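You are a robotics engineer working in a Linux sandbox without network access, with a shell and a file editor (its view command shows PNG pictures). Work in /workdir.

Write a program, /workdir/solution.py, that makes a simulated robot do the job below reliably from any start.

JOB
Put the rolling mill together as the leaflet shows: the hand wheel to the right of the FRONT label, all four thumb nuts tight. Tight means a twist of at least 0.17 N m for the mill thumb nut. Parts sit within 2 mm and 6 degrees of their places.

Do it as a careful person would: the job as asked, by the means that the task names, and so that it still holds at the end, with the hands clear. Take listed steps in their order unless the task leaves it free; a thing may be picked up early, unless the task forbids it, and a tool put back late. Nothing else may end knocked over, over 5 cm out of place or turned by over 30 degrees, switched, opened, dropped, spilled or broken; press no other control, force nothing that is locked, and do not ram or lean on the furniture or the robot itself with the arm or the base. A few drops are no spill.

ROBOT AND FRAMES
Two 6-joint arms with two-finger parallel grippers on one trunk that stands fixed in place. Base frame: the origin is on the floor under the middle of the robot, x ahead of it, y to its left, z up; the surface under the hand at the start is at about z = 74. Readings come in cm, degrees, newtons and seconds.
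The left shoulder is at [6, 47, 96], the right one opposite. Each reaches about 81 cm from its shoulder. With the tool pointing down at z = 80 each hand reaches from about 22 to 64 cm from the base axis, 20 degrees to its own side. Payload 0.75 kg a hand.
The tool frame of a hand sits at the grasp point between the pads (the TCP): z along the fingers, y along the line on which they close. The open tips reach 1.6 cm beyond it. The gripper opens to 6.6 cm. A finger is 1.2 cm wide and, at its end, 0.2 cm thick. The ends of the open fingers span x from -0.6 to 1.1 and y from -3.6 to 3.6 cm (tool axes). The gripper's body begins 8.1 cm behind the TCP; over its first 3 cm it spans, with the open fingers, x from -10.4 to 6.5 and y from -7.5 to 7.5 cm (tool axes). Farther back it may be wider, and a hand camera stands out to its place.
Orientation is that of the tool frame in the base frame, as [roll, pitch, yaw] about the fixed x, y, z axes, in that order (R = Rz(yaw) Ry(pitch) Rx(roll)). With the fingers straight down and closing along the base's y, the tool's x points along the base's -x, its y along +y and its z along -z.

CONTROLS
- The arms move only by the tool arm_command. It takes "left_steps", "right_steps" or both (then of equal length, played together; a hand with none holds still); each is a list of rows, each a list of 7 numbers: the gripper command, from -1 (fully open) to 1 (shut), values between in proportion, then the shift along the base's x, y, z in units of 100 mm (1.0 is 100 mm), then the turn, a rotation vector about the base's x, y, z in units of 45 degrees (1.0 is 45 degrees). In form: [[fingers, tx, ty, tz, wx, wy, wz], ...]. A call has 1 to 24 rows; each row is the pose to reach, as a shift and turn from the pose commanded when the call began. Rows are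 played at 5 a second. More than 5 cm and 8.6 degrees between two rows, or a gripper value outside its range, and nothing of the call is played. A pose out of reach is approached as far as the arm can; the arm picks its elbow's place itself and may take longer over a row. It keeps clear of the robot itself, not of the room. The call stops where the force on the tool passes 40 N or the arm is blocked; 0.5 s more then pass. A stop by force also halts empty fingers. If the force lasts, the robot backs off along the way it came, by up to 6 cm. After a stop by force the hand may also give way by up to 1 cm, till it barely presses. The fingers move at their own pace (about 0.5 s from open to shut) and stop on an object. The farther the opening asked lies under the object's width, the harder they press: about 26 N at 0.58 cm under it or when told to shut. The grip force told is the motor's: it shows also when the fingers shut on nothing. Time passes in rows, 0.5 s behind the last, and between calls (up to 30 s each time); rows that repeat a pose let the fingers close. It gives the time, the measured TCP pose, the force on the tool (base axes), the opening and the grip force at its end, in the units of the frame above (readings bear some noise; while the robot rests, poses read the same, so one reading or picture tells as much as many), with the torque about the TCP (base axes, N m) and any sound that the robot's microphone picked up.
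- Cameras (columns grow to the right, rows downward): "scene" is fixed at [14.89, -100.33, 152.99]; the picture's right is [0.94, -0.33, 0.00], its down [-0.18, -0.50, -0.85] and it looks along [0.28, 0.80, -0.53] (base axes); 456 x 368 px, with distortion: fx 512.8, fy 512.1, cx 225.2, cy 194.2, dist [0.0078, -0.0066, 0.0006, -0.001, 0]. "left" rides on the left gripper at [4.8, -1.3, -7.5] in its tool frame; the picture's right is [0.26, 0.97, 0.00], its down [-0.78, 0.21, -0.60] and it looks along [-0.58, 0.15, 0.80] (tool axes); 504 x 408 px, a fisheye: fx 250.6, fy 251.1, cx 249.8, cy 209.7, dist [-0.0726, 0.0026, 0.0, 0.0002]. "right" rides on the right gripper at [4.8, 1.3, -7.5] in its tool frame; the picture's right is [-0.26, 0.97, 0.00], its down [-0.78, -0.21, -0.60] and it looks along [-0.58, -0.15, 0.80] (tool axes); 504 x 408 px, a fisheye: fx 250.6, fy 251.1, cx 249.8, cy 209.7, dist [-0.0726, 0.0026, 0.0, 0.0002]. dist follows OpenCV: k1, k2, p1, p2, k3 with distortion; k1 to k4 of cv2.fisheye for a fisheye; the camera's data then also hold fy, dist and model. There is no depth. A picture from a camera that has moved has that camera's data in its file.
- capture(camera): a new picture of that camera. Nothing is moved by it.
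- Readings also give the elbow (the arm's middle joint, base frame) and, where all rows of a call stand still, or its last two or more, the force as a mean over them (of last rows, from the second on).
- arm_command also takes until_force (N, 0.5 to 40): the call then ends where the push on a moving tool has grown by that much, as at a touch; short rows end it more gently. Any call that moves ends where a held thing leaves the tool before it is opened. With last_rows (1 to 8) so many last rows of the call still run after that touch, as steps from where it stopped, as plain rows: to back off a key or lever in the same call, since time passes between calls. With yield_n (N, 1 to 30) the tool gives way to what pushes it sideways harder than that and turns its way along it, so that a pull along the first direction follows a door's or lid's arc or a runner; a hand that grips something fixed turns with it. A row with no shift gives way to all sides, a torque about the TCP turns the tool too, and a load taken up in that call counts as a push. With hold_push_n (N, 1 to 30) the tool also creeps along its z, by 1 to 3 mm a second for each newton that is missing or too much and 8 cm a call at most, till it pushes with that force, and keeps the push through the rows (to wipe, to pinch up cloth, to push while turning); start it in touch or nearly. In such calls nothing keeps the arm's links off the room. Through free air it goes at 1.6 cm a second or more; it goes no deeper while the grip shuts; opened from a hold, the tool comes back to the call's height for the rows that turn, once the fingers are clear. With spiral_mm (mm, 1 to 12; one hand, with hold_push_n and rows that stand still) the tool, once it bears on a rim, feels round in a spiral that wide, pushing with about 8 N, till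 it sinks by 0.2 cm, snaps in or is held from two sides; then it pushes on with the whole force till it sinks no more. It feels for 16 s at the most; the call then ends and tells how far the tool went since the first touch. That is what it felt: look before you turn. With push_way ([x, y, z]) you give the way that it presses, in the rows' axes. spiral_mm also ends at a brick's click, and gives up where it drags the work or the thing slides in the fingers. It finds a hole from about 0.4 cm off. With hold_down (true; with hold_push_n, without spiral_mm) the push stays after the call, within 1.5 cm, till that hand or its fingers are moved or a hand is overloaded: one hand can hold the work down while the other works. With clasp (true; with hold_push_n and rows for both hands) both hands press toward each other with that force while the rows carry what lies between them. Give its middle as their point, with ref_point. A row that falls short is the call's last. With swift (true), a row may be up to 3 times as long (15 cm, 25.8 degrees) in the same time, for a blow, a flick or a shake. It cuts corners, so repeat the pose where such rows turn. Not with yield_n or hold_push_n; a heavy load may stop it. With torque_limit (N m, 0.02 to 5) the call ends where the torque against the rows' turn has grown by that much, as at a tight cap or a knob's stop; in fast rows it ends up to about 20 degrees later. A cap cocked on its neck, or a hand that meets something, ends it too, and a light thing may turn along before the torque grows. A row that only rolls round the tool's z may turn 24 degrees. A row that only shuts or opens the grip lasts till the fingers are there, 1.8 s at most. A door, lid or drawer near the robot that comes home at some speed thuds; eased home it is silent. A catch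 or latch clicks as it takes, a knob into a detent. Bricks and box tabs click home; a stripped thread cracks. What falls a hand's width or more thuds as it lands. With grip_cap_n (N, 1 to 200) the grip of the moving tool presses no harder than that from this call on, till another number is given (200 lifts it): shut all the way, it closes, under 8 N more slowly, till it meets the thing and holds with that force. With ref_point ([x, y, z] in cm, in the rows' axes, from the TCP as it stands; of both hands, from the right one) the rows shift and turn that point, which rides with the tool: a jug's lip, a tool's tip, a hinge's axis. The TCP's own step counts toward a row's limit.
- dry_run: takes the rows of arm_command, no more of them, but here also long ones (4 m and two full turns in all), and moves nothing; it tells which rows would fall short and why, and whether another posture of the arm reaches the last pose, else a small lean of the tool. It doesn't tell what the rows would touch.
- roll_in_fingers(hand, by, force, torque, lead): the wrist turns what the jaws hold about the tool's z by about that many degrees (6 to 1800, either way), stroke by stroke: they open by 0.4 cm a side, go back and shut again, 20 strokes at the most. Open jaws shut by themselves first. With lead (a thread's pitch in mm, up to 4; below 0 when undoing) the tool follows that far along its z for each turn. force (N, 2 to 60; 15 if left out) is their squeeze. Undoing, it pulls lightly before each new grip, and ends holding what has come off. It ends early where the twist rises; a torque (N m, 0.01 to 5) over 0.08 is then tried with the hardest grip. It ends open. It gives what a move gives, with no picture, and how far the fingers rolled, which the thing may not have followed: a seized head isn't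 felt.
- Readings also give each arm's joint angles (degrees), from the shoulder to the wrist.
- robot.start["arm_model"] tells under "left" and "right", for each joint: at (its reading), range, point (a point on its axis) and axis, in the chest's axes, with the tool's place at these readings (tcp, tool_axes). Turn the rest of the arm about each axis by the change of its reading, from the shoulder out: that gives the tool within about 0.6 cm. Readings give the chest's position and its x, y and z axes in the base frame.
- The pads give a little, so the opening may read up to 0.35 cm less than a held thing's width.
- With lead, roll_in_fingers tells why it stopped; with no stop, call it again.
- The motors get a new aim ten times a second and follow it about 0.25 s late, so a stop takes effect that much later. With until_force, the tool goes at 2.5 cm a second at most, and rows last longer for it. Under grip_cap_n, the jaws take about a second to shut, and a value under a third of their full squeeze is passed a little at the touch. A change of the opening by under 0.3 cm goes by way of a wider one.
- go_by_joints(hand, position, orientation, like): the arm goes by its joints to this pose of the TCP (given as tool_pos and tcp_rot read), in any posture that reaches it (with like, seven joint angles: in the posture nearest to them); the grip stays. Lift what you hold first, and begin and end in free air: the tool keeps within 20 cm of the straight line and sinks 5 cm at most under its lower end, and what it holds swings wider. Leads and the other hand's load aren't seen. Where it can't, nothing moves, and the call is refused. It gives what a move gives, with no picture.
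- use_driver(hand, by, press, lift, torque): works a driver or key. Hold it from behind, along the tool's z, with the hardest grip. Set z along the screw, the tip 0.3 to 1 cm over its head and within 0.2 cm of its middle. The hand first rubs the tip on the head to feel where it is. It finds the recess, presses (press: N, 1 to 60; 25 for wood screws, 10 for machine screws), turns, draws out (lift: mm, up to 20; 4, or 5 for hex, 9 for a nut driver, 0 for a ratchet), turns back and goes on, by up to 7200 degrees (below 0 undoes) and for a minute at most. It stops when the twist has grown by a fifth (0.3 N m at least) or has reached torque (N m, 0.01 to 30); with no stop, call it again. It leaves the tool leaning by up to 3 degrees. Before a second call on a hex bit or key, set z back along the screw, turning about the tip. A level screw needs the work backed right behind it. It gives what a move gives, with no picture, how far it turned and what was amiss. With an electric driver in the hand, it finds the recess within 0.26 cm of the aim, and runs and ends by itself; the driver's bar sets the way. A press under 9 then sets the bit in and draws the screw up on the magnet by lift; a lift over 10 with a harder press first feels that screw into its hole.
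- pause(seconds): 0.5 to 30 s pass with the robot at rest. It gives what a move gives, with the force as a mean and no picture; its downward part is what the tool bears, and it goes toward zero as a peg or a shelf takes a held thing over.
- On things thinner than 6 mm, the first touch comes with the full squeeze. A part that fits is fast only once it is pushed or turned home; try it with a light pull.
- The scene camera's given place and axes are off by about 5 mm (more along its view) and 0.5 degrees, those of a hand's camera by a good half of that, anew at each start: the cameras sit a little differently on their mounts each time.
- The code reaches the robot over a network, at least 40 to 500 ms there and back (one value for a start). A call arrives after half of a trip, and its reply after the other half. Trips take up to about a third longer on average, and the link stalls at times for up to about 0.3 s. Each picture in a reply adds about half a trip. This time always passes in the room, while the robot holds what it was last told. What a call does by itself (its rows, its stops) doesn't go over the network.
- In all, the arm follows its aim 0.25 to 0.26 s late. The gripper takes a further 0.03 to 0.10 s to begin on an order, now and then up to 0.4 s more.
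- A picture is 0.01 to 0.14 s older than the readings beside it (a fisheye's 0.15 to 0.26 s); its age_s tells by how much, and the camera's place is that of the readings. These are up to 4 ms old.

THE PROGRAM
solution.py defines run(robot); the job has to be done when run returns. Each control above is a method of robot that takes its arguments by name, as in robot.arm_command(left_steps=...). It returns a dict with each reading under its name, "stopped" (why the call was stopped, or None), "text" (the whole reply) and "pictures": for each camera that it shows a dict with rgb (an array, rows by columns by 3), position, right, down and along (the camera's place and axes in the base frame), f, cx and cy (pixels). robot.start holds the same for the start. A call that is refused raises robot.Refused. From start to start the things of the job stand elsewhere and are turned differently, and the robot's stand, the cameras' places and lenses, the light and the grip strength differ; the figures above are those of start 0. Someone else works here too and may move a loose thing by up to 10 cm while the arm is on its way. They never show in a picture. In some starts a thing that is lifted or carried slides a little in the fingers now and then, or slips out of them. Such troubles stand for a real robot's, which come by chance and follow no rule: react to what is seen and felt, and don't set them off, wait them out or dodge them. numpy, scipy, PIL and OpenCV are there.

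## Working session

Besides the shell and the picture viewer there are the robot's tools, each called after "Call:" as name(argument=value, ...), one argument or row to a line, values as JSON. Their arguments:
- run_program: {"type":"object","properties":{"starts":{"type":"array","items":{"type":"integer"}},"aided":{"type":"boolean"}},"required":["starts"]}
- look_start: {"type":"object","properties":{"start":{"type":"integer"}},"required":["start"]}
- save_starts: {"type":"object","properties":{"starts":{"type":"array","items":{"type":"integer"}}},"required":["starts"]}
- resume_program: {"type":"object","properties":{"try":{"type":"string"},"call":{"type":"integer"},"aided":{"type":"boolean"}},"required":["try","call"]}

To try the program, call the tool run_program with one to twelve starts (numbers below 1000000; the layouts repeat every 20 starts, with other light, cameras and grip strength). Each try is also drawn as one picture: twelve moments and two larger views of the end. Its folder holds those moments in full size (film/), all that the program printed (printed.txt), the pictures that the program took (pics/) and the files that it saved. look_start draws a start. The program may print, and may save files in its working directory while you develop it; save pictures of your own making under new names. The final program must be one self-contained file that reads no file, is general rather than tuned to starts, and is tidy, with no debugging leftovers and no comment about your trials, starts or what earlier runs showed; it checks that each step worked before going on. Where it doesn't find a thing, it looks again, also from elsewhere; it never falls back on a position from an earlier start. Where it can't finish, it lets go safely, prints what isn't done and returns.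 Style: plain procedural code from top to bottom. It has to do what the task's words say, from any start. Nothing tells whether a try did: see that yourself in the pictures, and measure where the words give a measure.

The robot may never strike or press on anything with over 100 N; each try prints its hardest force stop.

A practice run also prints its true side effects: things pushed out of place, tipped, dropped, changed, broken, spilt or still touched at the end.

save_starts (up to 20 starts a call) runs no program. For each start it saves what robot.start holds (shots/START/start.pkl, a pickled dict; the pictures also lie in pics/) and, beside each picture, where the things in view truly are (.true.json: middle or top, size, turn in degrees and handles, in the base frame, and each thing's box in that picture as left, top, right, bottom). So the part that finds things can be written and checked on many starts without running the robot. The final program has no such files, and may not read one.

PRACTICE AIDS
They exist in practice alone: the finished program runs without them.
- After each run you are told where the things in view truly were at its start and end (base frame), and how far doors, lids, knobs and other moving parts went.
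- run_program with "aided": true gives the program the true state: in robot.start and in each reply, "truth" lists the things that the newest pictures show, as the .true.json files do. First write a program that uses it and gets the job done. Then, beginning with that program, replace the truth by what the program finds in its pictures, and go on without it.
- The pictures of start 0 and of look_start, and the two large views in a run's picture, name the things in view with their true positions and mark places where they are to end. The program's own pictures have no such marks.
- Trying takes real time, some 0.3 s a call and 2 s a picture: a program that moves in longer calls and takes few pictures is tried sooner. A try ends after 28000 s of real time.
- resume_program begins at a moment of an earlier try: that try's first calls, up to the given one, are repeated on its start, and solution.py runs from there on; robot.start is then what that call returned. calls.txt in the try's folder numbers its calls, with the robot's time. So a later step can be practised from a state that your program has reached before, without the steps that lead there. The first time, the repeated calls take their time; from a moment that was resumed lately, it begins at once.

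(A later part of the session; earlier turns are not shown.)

Call:
run_program(
  starts=[0],
  aided=true,
)

```text
start 0: the program ran to its end; ended at 5 s after 13 calls; force stops 0; side effects: none; picture: runs/003_start0/film.png
truly, at the start (base frame, cm): bronze bearing block middle [35.1, 28.9, 75.6], turned -172.0 degrees; bronze bearing block middle [51.6, 35.0, 74.8], turned 74.0 degrees; hand wheel roller middle [55.4, 23.1, 77.9], turned -90.0 degrees; double bearing block middle [40.4, 28.2, 76.3], turned 121.0 degrees; double bearing block middle [59.8, 36.6, 75.5], turned -94.0 degrees; plain roller middle [62.7, 24.0, 77.9], turned -90.0 degrees; blue bearing cap middle [47.0, 15.2, 76.0], turned 28.0 degrees; blue bearing cap middle [72.5, 27.3, 75.2], turned -128.0 degrees; mill yoke middle [65.5, -18.4, 76.5], turned 170.0 degrees; adjusting gear middle [42.8, -15.4, 75.8], turned -89.0 degrees; adjusting gear middle [51.8, -28.1, 75.6], turned 18.0 degrees; gap handle middle [32.9, -4.1, 76.4], turned 97.0 degrees; mill thumb nut middle [40.1, 20.6, 75.5], turned 104.0 degrees; mill thumb nut middle [40.0, 3.2, 75.5], turned -90.0 degrees; mill thumb nut middle [40.1, -1.7, 75.5], turned -130.0 degrees; mill thumb nut middle [40.0, -8.4, 75.5], turned -90.0 degrees
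truly, at the end (base frame, cm): bronze bearing block middle [35.1, 28.9, 75.6], turned -172.0 degrees; bronze bearing block middle [51.6, 35.0, 74.8], turned 74.0 degrees; hand wheel roller middle [55.4, 23.1, 77.9], turned -90.0 degrees; double bearing block middle [40.4, 28.2, 76.3], turned 121.0 degrees; double bearing block middle [59.8, 36.6, 75.5], turned -94.0 degrees; plain roller middle [62.7, 24.0, 77.9], turned -90.0 degrees; blue bearing cap middle [47.0, 15.2, 76.0], turned 28.0 degrees; blue bearing cap middle [72.5, 27.3, 75.2], turned -128.0 degrees; mill yoke middle [65.5, -18.4, 76.5], turned 170.0 degrees; adjusting gear middle [42.8, -15.4, 75.8], turned -89.0 degrees; adjusting gear middle [51.8, -28.1, 75.6], turned 18.0 degrees; gap handle middle [32.9, -4.1, 76.4], turned 97.0 degrees; mill thumb nut middle [40.1, 20.6, 75.5], turned 104.0 degrees; mill thumb nut middle [40.0, 3.2, 75.5], turned -90.0 degrees; mill thumb nut middle [40.1, -1.7, 75.5], turned -130.0 degrees; mill thumb nut middle [40.0, -8.4, 75.5], turned -90.0 degrees
, 'centre': [40.0, -8.4, 75.5], 'size': [2.4, 2.3, 1.4], 'yaw': -90.0, 'tilt': 0, 'foot_top_z': [74.8, 76.2]}]
1.0458214282989502 clock: 2.6
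left_tool_pos: [44.55, 33.33, 101.75]
left_tcp_rot: [179.7, -1.2, 179.9]
left_force: [-1.8, 0.3, -0.8]
left_wrist_torque: [-0.05, -0.1, 0.0]
left_finger_gap: 6.6
left_finger_force: 0.1
left_joint angles: [19.5, 10.8, 0.0, 84.3, 0.1, 86.2, 19.3]
left_elbow: [16.82, 43.19, 124.4]
right_tool_pos: [35.98, -7.59, 100.59]
right_tcp_rot: [-179.0, -0.8, -179.6]
right_force: [-9.0, -11.0, -4.9]
right_wrist_torque: [0.1, -0.1, -0.08]
right_finger_gap: 6.6
right_finger_force: 0.1
right_joint angles: [52.7, 29.6, 0.0, 57.7, 0.0, 94.1, 52.3]
right_elbow: [18.1, -31.1, 119.1]
right joints allow a turn about the tool's z of: [120.0, -220.0]
chest position: [-0.02, 0.0, 95.98]
chest axes: [[1.0, 0.0, 0.0], [0.0, 1.0, 0.0], [0.0, 0.0, 1.0]] ['stopped', 'text', 'clock', 'left_tool_pos', 'left_tcp_rot', 'left_force', 'left_wrist_torque', 'left_finger_gap', 'left_finger_force', 'left_joint angles', 'left_elbow', 'right_tool_pos', 'right_tcp_rot', 'right_force', 'right_wrist_torque', 'right_finger_gap', 'right_finger_force', 'right_joint angles', 'right_elbow', "right joints allow a turn about the tool's z of", 'chest position', 'chest axes', 'truth', 'pictures'] []
0.6906778812408447 taken ['stopped', 'text', 'taken', 'truth', 'pictures'] ['right']
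refused it found no way there; nothing moved
refused it found no way there; nothing moved
refused it found no way there; nothing moved
refused it found no way there; nothing moved
refused it found no way there; nothing moved
refused it found no way there; nothing moved
refused it found no way there; nothing moved
0.5582752227783203 clock: 4.9
left_tool_pos: [44.56, 33.33, 101.76]
left_tcp_rot: [179.7, -1.2, 179.9]
left_force: [-1.9, 1.2, -1.7]
left_wrist_torque: [-0.03, -0.07, 0.01]
left_finger_gap: 6.6
left_finger_force: 0.0
left_joint angles: [19.5, 10.8, 0.0, 84.2, 0.1, 86.3, 19.3]
left_elbow: [16.82, 43.19, 124.4]
right_tool_pos: [45.19, -20.11, 98.44]
right_tcp_rot: [-178.8, -1.8, 179.4]
right_force: [12.0, 7.8, 2.5]
right_wrist_torque: [-0.08, 0.04, -0.09]
right_finger_gap: 6.6
right_finger_force: 0.0
right_joint angles: [34.4, 25.7, 0.0, 68.3, 0.1, 88.3, 34.9]
right_elbow: [21.09, -36.58, 120.49]
chest position: [-0.02, 0.0, 95.98]
chest axes: [[1.0, 0.0, 0.0], [0.0, 1.0, 0.0], [0.0, 0.0, 1.0]]
[]
refused it found no way there; nothing moved
refused it found no way there; nothing moved
```

View /workdir/runs/003_start0/film.png

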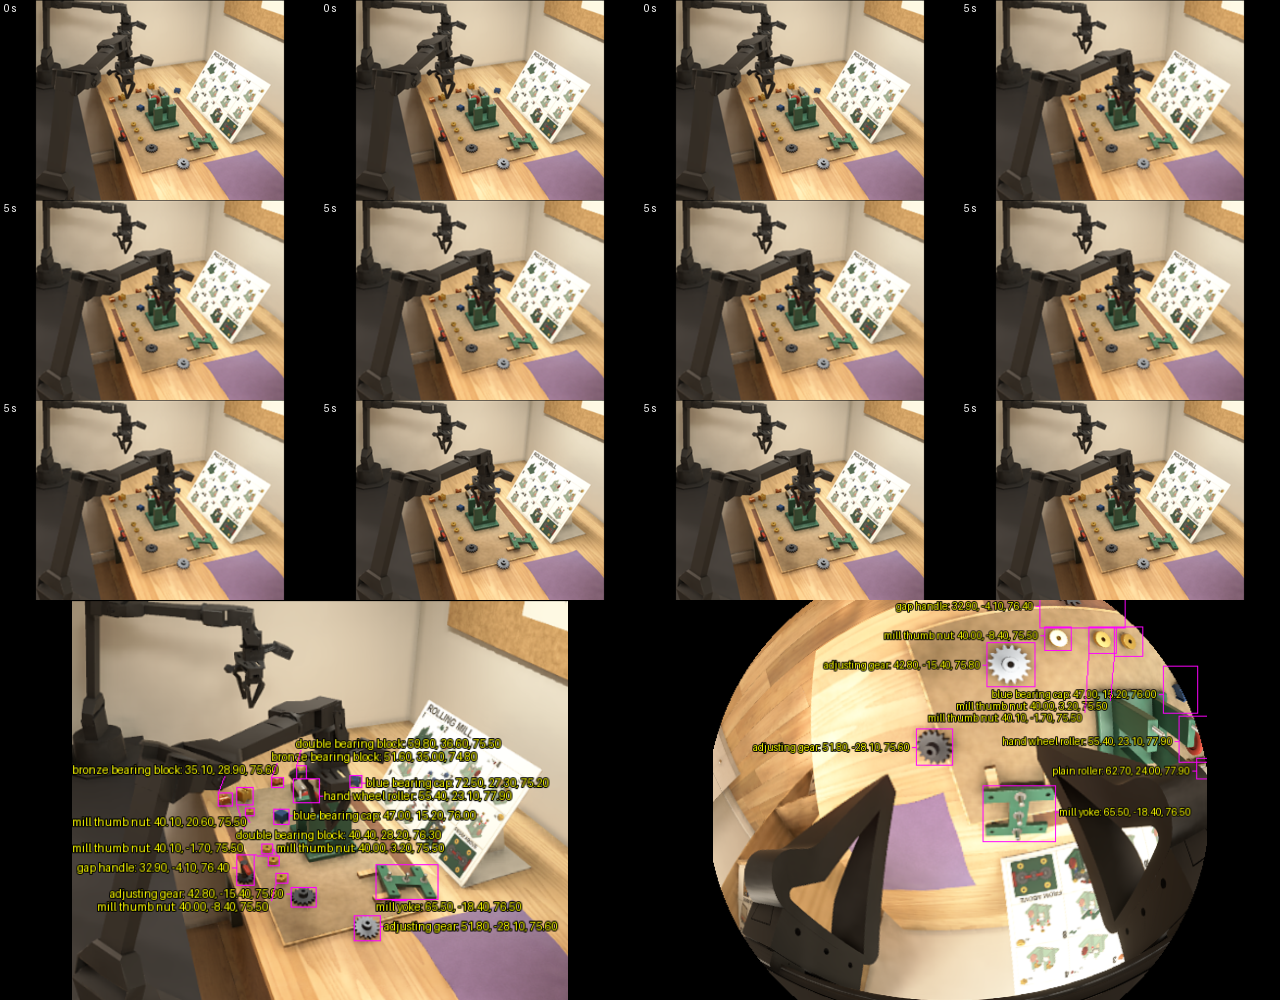

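```bash
cd /workdir; cat > src/ex.py <<'E'
from kin import *
import pickle, time
np.set_printoptions(precision=2,suppress=True,linewidth=200)
S={}
LOG=[]
def init(robot):
    S['robot']=robot; S['r']=robot.start
    S['cmd']={h:read_pose(robot.start,h) for h in SIDE}; S['g']={h:-1 for h in SIDE}
def row(h,T):
    C=S['cmd'][h]
    return [float(S['g'][h]),*((T[:3,3]-C[:3,3])/10).tolist(),*(rotvec(T[:3,:3]@C[:3,:3].T)/np.radians(45)).tolist()]
def play(h,Ts,**k):
    for i in range(0,len(Ts),24):
        part=Ts[i:i+24]
        t=time.time()
        r=S['robot'].arm_command(**{h+'_steps':[row(h,T) for T in part]},**k)
        S['cmd'][h]=part[-1]; S['r']=r
        LOG.append(dict(kind='move',h=h,cmd=part[-1],n=len(part),dt=time.time()-t,r=r))
        if r['stopped']: print('STOP',r['stopped']); S['cmd'][h]=read_pose(r,h); break
    return r
def line(h,T,step=2.0,ang=7,hold=0,**k):
    C=S['cmd'][h]; w=rotvec(T[:3,:3]@C[:3,:3].T); d=T[:3,3]-C[:3,3]
    n=int(max(1,np.ceil(np.linalg.norm(d)/step),np.ceil(np.degrees(np.linalg.norm(w))/ang)))
    return play(h,[pose(rotmat(w*i/n)@C[:3,:3],C[:3,3]+d*i/n) for i in range(1,n+1)]+[T]*hold,**k)
def goq(h,T,hold=2):
    q0=ik(h,S['cmd'][h]); q1=ik(h,T)
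    if q1 is None or (q1<LIMITS[:,0]).any() or (q1>LIMITS[:,1]).any(): print('unreachable',T[:3,3],None if q1 is None else np.degrees(q1)); return None
    n=1
    while True:
        Ts=[fk(h,q0+(q1-q0)*i/n) for i in range(n+1)]
        if all(np.linalg.norm(a[:3,3]-b[:3,3])<3.5 and np.linalg.norm(rotvec(a[:3,:3]@b[:3,:3].T))<0.14 for a,b in zip(Ts,Ts[1:])): break
        n+=1
    return play(h,Ts[1:]+[T]*hold)
def tool(h,p,lean=0,spin=0):
    d=np.array(p)-SHOULDER[h]; a=np.arctan2(d[1],d[0])
    return pose(rz(a)@ry(np.pi-np.radians(lean))@rz(np.radians(spin)),p)
def snap(h,tag=''):
    r=S['robot'].capture(camera=h)
    LOG.append(dict(kind='pic',h=h,tag=tag,pic=r['pictures'][h],r=S['r'],truth=r.get('truth')))
    return r
def grip(h,g,**k):
    S['g'][h]=g
    return play(h,[S['cmd'][h]]*2,**k)
def save(): pickle.dump(LOG,open('log.pkl','wb'))
E
cat > solution.py <<'E'
import sys,os; sys.path.insert(0,'/workdir/src')
print(os.getcwd(),os.cpu_count())
from ex import *
def run(robot):
    init(robot)
    goq('right',tool('right',[30,-25,100]))
    h='left'
    for p,lean,spin in [([45,18,100],0,0),([49,18,94],0,-34),([49,18,94],0,56),([49,18,94],0,146),([49,18,94],0,-124),([45,18,100],0,0),([36,18,86],20,-44),([45,18,100],0,0),([66,20,97],60,-20),([69,26,94],60,-20),([69,12,94],60,-20),([67,12,86],50,-20),([67,24,86],50,-20),([60,30,100],30,0),
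        ([52,39,88],0,0),([54,39,86],0,80),([54,39,86],0,-100),([40,42,84],0,0),([42,42,81],0,60),([36.7,40,81],0,-40),([30,52,80],0,0),([35,22,81],0,0),([45,5,100],10,0),([42,-3,82],15,0),([55,-3,100],60,0)]:
        if goq(h,tool(h,p,lean,spin)):
            snap(h); print(p,np.degrees(read_q(S['r'],h)-ik(h,S['cmd'][h])),read_pose(S['r'],h)[:3,3]-p, S['r'][h+'_force'], LOG[-2]['n'], LOG[-2]['dt'])
    save()
E
```

```text
(no output)
```

Call:
run_program(
  starts=[19],
  aided=true,
)

```text
start 19: the program ran to its end; ended at 85 s after 53 calls; force stops 0; side effects: none; picture: runs/004_start19/film.png
truly, at the start (base frame, cm): bronze bearing block middle [58.4, 25.3, 75.6], turned 24.0 degrees; bronze bearing block middle [29.4, 52.8, 74.8], turned 13.0 degrees; hand wheel roller middle [50.4, 38.1, 77.9], turned -90.0 degrees; double bearing block middle [42.3, 41.9, 76.3], turned 130.0 degrees; double bearing block middle [65.7, 29.8, 75.5], turned 163.0 degrees; plain roller middle [57.7, 39.0, 77.9], turned -90.0 degrees; blue bearing cap middle [64.7, 36.8, 75.2], turned -41.0 degrees; blue bearing cap middle [36.7, 39.9, 76.0], turned -44.0 degrees; mill yoke middle [58.0, -5.0, 77.1], turned 37.0 degrees; adjusting gear middle [30.7, -13.2, 75.6], turned 50.0 degrees; adjusting gear middle [41.8, -3.1, 75.8], turned 76.0 degrees; gap handle middle [41.8, -15.6, 76.4], turned -175.0 degrees; mill thumb nut middle [35.0, 24.0, 75.5], turned -90.0 degrees; mill thumb nut middle [36.2, 19.9, 75.5], turned 67.0 degrees; mill thumb nut middle [34.2, 11.8, 75.5], turned -70.0 degrees; mill thumb nut middle [36.2, 3.0, 75.5], turned 131.0 degrees
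truly, at the end (base frame, cm): bronze bearing block middle [58.4, 25.3, 75.6], turned 24.0 degrees; bronze bearing block middle [29.4, 52.8, 74.8], turned 13.0 degrees; hand wheel roller middle [50.4, 38.1, 77.9], turned -90.0 degrees; double bearing block middle [42.3, 41.9, 76.3], turned 130.0 degrees; double bearing block middle [65.7, 29.8, 75.5], turned 163.0 degrees; plain roller middle [57.7, 39.0, 77.9], turned -90.0 degrees; blue bearing cap middle [64.7, 36.8, 75.2], turned -41.0 degrees; blue bearing cap middle [36.7, 39.9, 76.0], turned -44.0 degrees; mill yoke middle [58.0, -5.0, 77.1], turned 37.0 degrees; adjusting gear middle [30.7, -13.2, 75.6], turned 50.0 degrees; adjusting gear middle [41.8, -3.1, 75.8], turned 76.0 degrees; gap handle middle [41.8, -15.6, 76.4], turned -175.0 degrees; mill thumb nut middle [35.0, 24.0, 75.5], turned -90.0 degrees; mill thumb nut middle [34.2, 11.8, 75.5], turned -70.0 degrees; mill thumb nut middle [36.2, 3.0, 75.5], turned 131.0 degrees; mill frame middle [49.0, 18.0, 81.1], turned -90.0 degrees
   0.7  -0.3 ] [-0.3   0.   -0.65] [-11.5, 7.2, -2.9] 14 1.3166253566741943
[49, 18, 94] [-0.2   1.82 -2.12 -0.1   2.8   0.6 ] [-0.07  0.29 -0.57] [-8.5, 5.4, -2.0] 14 1.3125877380371094
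[49, 18, 94] [ 0.2   1.32 -0.92 -1.    1.3   0.1 ] [-0.05  0.24 -0.67] [-10.2, 7.2, -2.6] 12 1.3733317852020264
[45, 18, 100] [-0.53  1.96 -0.65  0.7   0.09 -0.  ] [ 0.33 -0.01 -1.35] [7.8, -4.7, -1.0] 18 1.5671908855438232
[36, 18, 86] [-0.33  0.95 -0.17 -0.2  -0.18  0.  ] [ 0.18  0.22 -0.58] [4.4, -3.8, -3.1] 8 0.9793603420257568
[45, 18, 100] [-0.13  0.26  0.45  0.6  -0.11 -0.1 ] [-0.18 -0.02 -0.38] [-9.8, 6.9, -4.5] 8 0.8879168033599854
[66, 20, 97] [-0.03  0.25  0.27  3.5  -0.42 -3.5 ] [-0.11 -0.08 -0.32] [2.5, -1.5, 3.4] 11 1.1069002151489258
[69, 26, 94] [ 0.07  0.17  0.57  6.3  -0.34 -6.1 ] [-0.28 -0.1  -0.52] [-2.7, 0.3, 2.7] 5 0.6981420516967773
[69, 12, 94] [-0.05  0.68  0.94  0.9  -0.63 -1.  ] [-0.21  0.16 -1.4 ] [-14.6, 8.8, 1.3] 7 0.9168033599853516
[67, 12, 86] [-0.35  0.71 -0.11  0.7  -0.4  -0.6 ] [ 0.14  0.29 -0.69] [1.6, -0.8, 2.5] 5 0.7401676177978516
[67, 24, 86] [-0.06  2.04  0.29  4.   -0.93 -4.  ] [-0.4   0.   -2.27] [12.2, -4.9, -5.2] 6 0.8385090827941895
[60, 30, 100] [ 0.23  1.84  0.43  0.7  -0.37 -0.1 ] [-0.13 -0.44 -2.06] [1.8, -0.7, -5.2] 8 0.916344404220581
[52, 39, 88] [-0.17  0.17 -0.71  0.6   0.24 -0.9 ] [ 0.22 -0.09  0.22] [1.6, -0.3, 4.0] 8 0.9059638977050781
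[54, 39, 86] [-0.06  0.84 -0.48  0.9   1.64 -0.3 ] [-0.48 -0.24 -0.38] [-11.9, 1.2, 0.8] 12 1.327685832977295
[54, 39, 86] [ 0.14  0.84  0.42 -0.7   0.24  0.1 ] [-0.46  0.22 -0.86] [-2.4, 0.7, -1.2] 1 0.6493182182312012
[40, 42, 84] [ 0.13  0.59 -0.2   0.6   0.11 -0.5 ] [-0.11 -0.2  -0.26] [6.6, -2.1, -0.7] 15 1.5345993041992188
[42, 42, 81] [-0.21 -0.18  0.5   1.3   0.78 -1.1 ] [-0.7  -0.11 -0.07] [-7.0, 0.5, 1.6] 10 1.2255859375
[36.7, 40, 81] [ 0.06  0.25  0.27 -0.3  -0.32  0.  ] [-0.23  0.08 -0.24] [8.4, 0.3, -3.3] 14 1.3860530853271484
[30, 52, 80] [ 0.17 -0.21  0.27  0.8   0.14 -0.8 ] [-0.2  -0.29  0.02] [6.2, 0.9, -3.3] 7 0.9252700805664062
[35, 22, 81] [-0.56 -0.74  1.45  1.   -0.31 -1.4 ] [-0.48  0.6  -0.03] [-5.4, 5.4, 1.5] 13 1.3523783683776855
[45, 5, 100] [-0.22  0.    1.2   0.5  -0.4  -0.1 ] [-0.05  0.2  -0.58] [-12.9, 14.3, -5.7] 12 1.2962079048156738
[42, -3, 82] [-0.25 -0.25  0.92  0.5  -0.67 -0.2 ] [-0.02  0.2  -0.19] [1.8, -1.2, 3.6] 8 0.9173989295959473
[55, -3, 100] [-0.08  2.36  0.08  2.5  -0.54 -2.6 ] [-0.02 -0.19 -2.74] [10.9, -13.4, -1.3] 9 1.415475606918335
```

```bash
cd /workdir; head -5 runs/004_start19/printed.txt; ls runs/004_start19; cat > src/vw.py <<'E'
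import cv2,pickle,numpy as np,sys,glob
def load(run):
    return pickle.load(open(glob.glob(f'/workdir/runs/{int(run):03d}_*/log.pkl')[0],'rb'))
def pics(run): return [e for e in load(run) if e['kind']=='pic']
def sheet(ims,cols,out,labels=None):
    ims=[np.ascontiguousarray(i).copy() for i in ims]
    H=max(i.shape[0] for i in ims); W=max(i.shape[1] for i in ims)
    rows=-(-len(ims)//cols); S=np.zeros((rows*H,cols*W,3),np.uint8)
    for k,i in enumerate(ims):
        cv2.putText(i,str(labels[k] if labels is not None else k),(3,14),0,0.45,(0,0,0),3)
        cv2.putText(i,str(labels[k] if labels is not None else k),(3,14),0,0.45,(0,255,255),1)
        S[k//cols*H:k//cols*H+i.shape[0],k%cols*W:k%cols*W+i.shape[1]]=i
    cv2.imwrite('/workdir/v/'+out,S[:,:,::-1])
def up(im,f): return cv2.resize(im,None,fx=f,fy=f,interpolation=cv2.INTER_CUBIC if f>1 else cv2.INTER_AREA)
E
cd src; python3 -c "
from vw import *
P=pics(4)
sheet([p['pic']['rgb'][::-1,::-1] for p in P[:12]],4,'a.png')
sheet([p['pic']['rgb'][::-1,::-1] for p in P[13:25]],4,'b.png',range(13,25))
"
```

```text
/workdir/runs/004_start19 2
[45, 18, 100] [-0.43  0.76 -0.15  0.4   0.19  0.2 ] [ 0.15  0.17 -0.54] [-11.0, 7.4, -3.2] 9 0.9350435733795166
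[49, 18, 94] [ 0.1   0.42  0.18 -0.    0.1  -0.5 ] [-0.18  0.02 -0.41] [-11.8, 7.2, -1.6] 7 0.8312251567840576
[49, 18, 94] [-0.2   0.92 -0.22  1.1   0.7  -0.3 ] [-0.3   0.   -0.65] [-11.5, 7.2, -2.9] 14 1.3166253566741943
[49, 18, 94] [-0.2   1.82 -2.12 -0.1   2.8   0.6 ] [-0.07  0.29 -0.57] [-8.5, 5.4, -2.0] 14 1.3125877380371094
calls.txt
film
film.png
log.pkl
pics
printed.txt
solution.py
```

View /workdir/v/a.png

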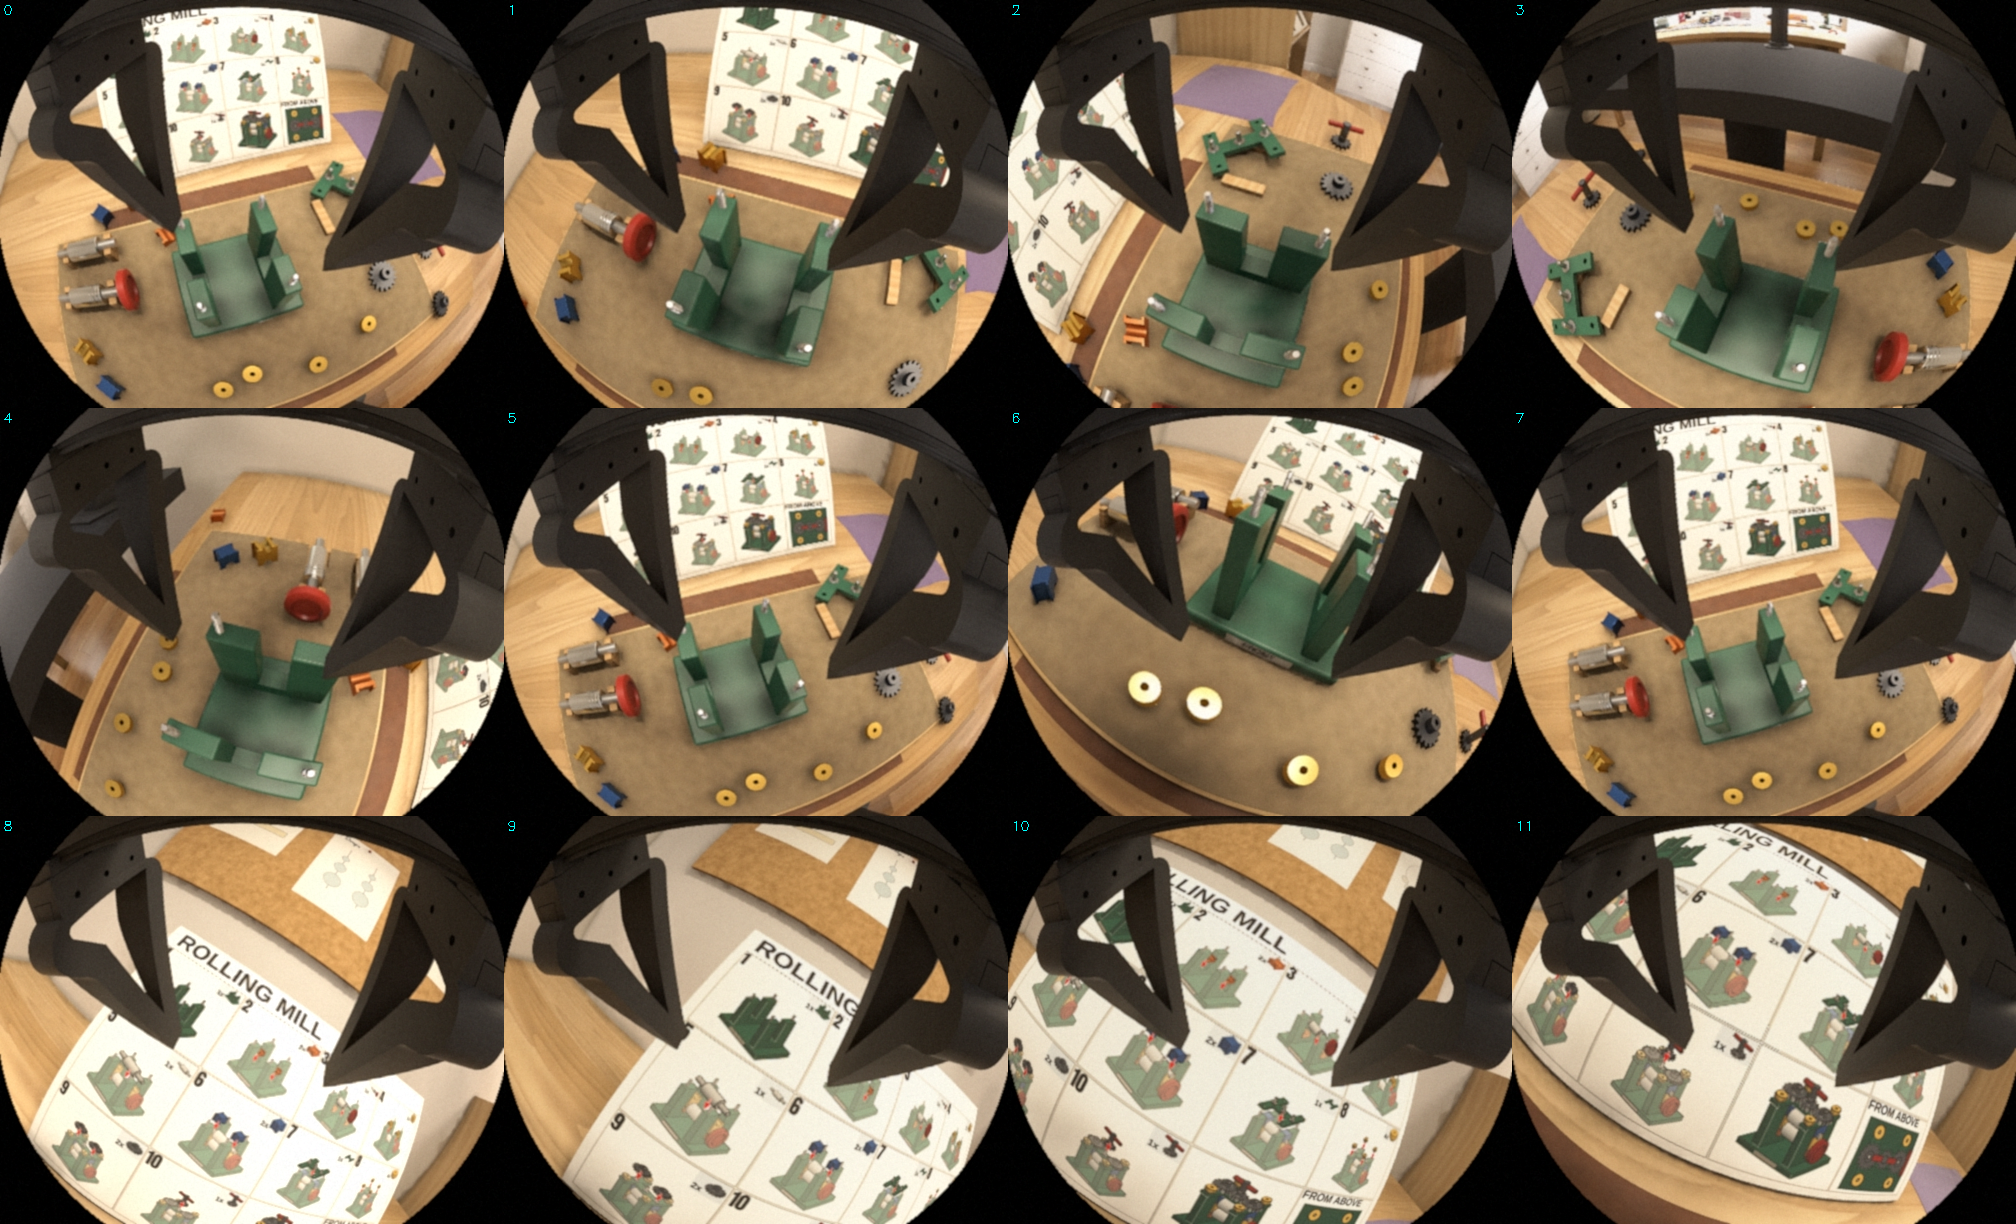

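View /workdir/v/b.png

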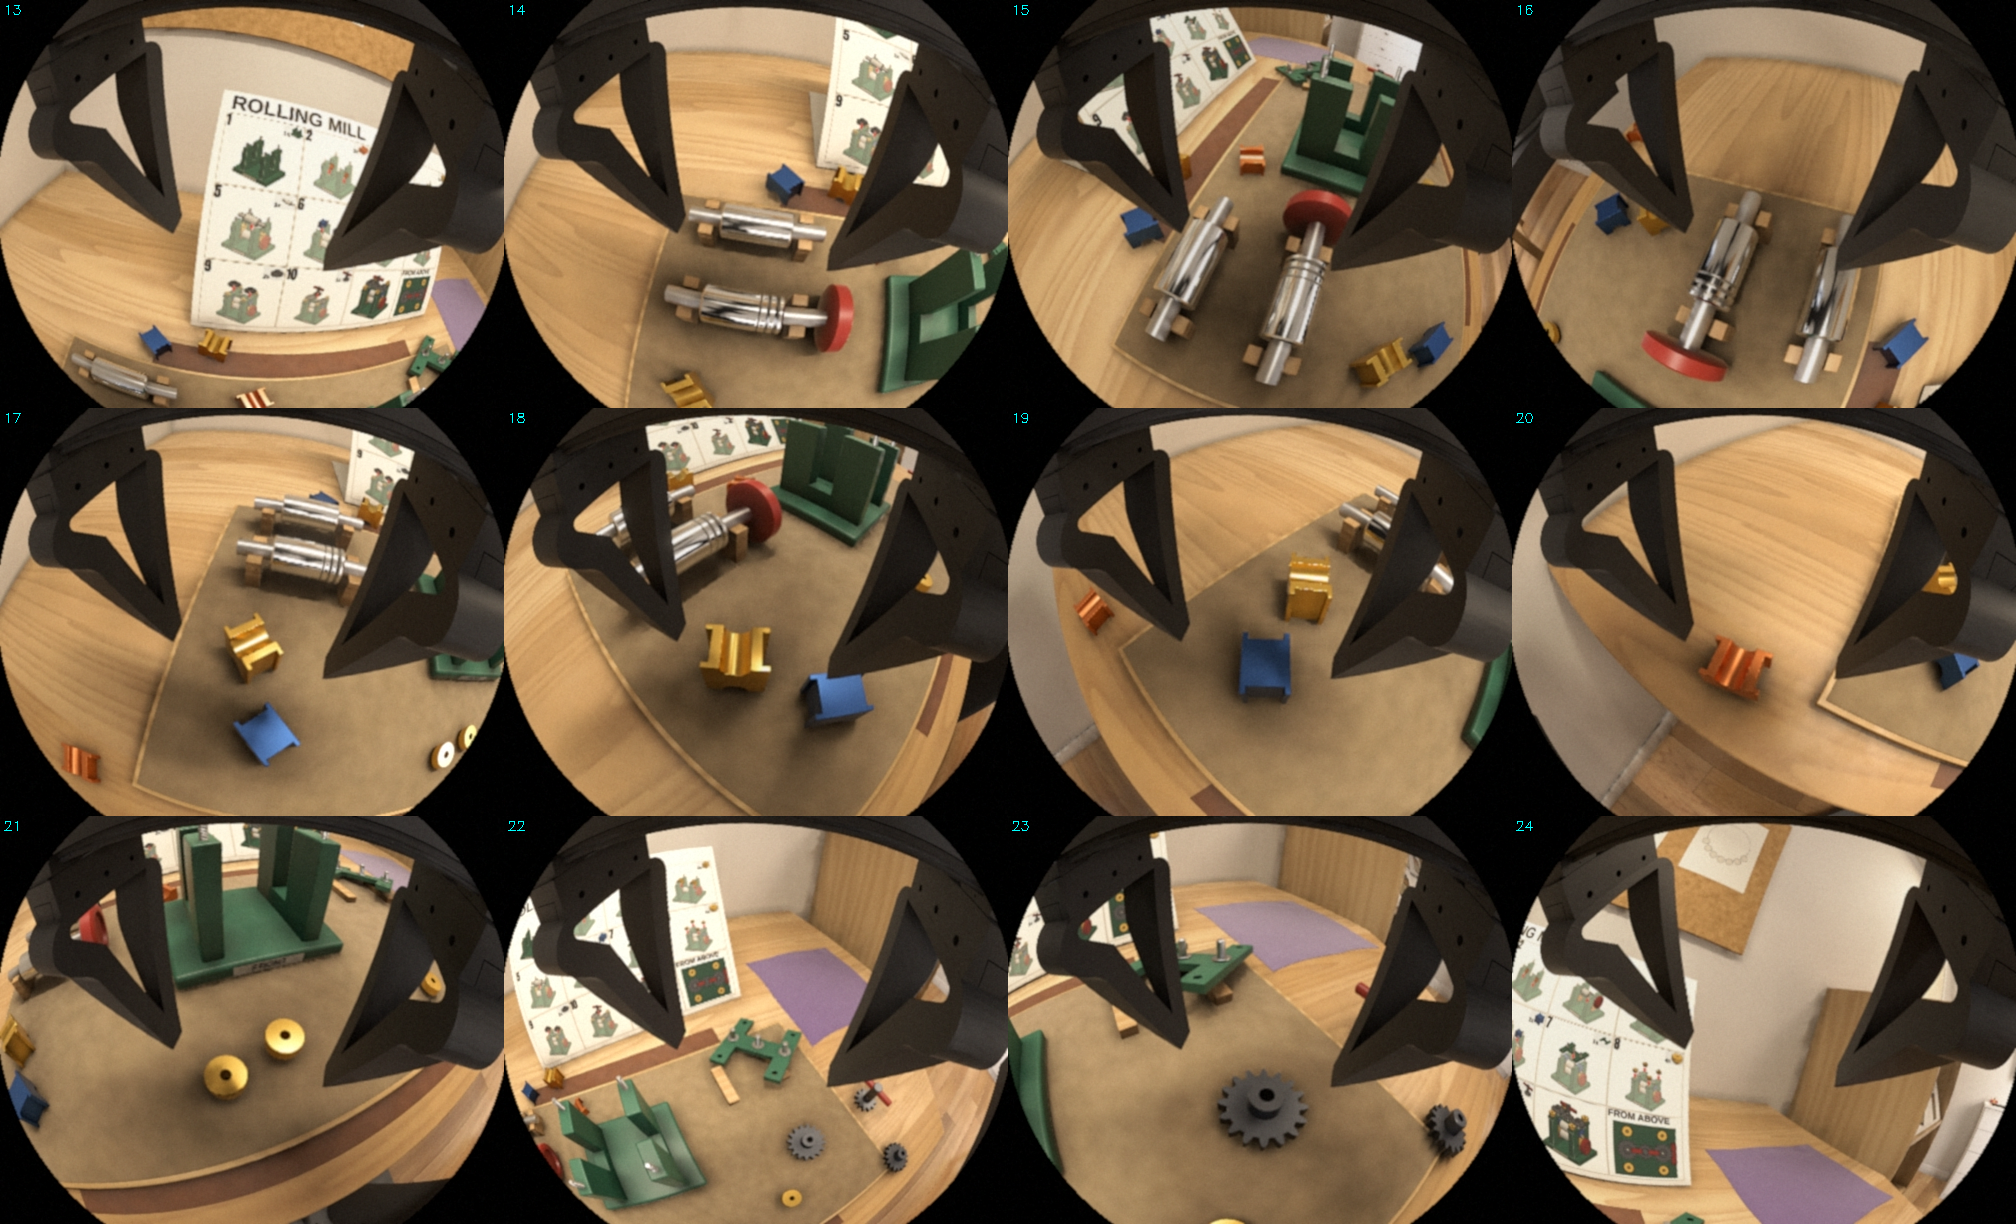

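```bash
cd /workdir/src; python3 -c "
from vw import *
P=pics(4)
def c(k,x,y,r=55): return cv2.resize(P[k]['pic']['rgb'][::-1,::-1][y-r:y+r,x-r:x+r],(480,480),interpolation=cv2.INTER_CUBIC)
sheet([c(18,232,250),c(18,335,290),c(19,280,225,80),c(20,225,258),c(21,255,240,65),c(23,255,290),c(23,195,160),c(22,250,235),c(11,280,310,70),c(11,205,150),c(11,140,270),c(21,270,100,95)],4,'a.png')
"
```

```text
(no output)
```

View /workdir/v/a.png

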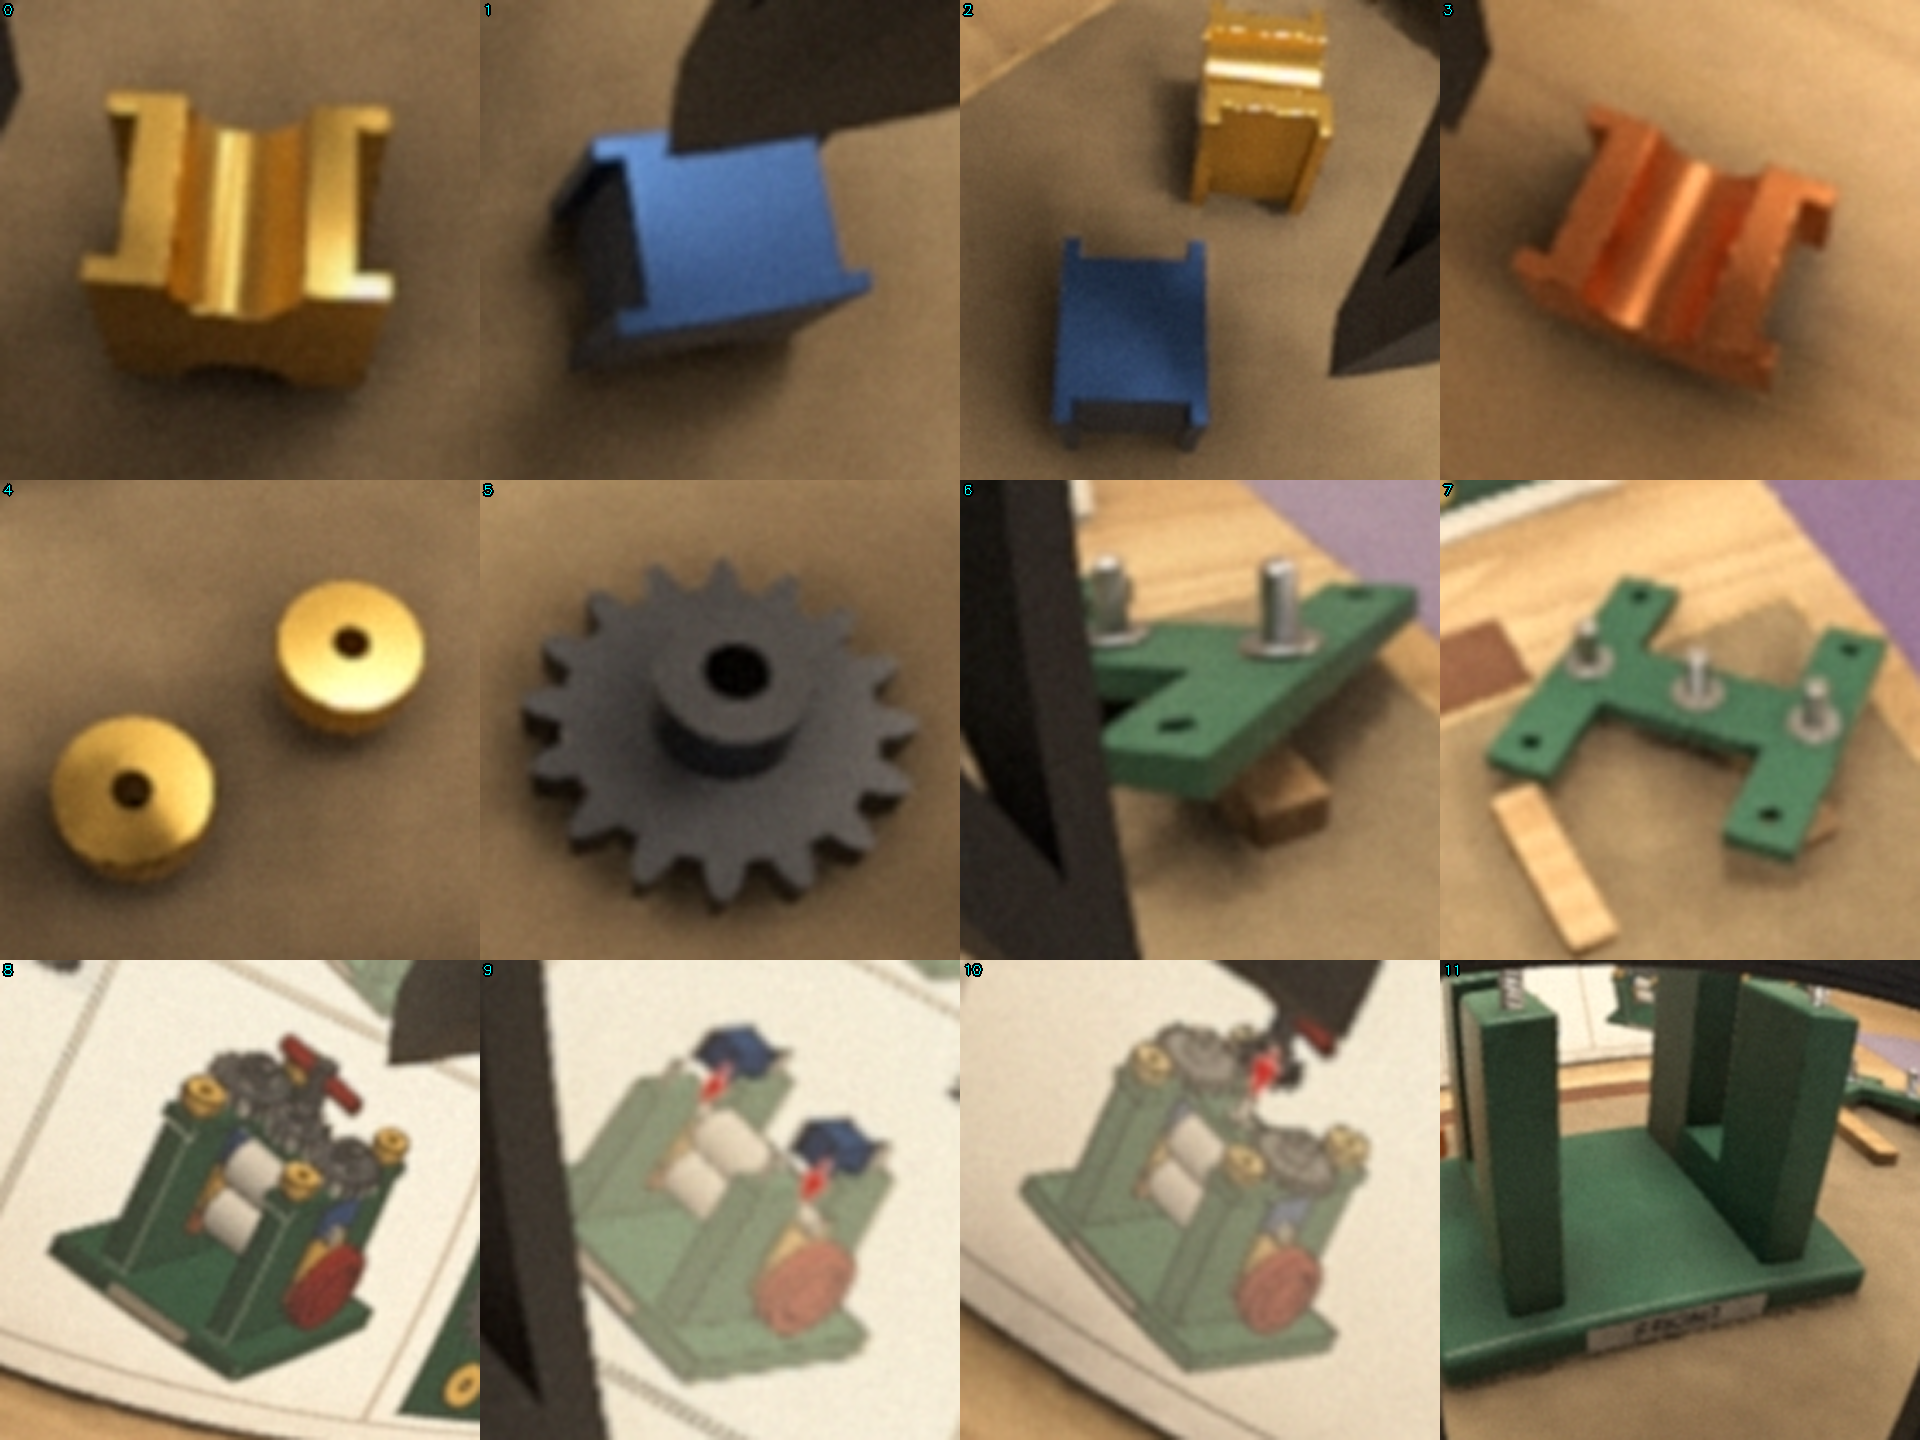

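```bash
cd /workdir/src; python3 -c "
from vw import *
sheet([pickle.load(open(f'../shots/{s}/start.pkl','rb'))['pictures']['scene']['rgb'][40:,40:440] for s in range(20)],5,'b.png')
"
```

```text
(no output)
```

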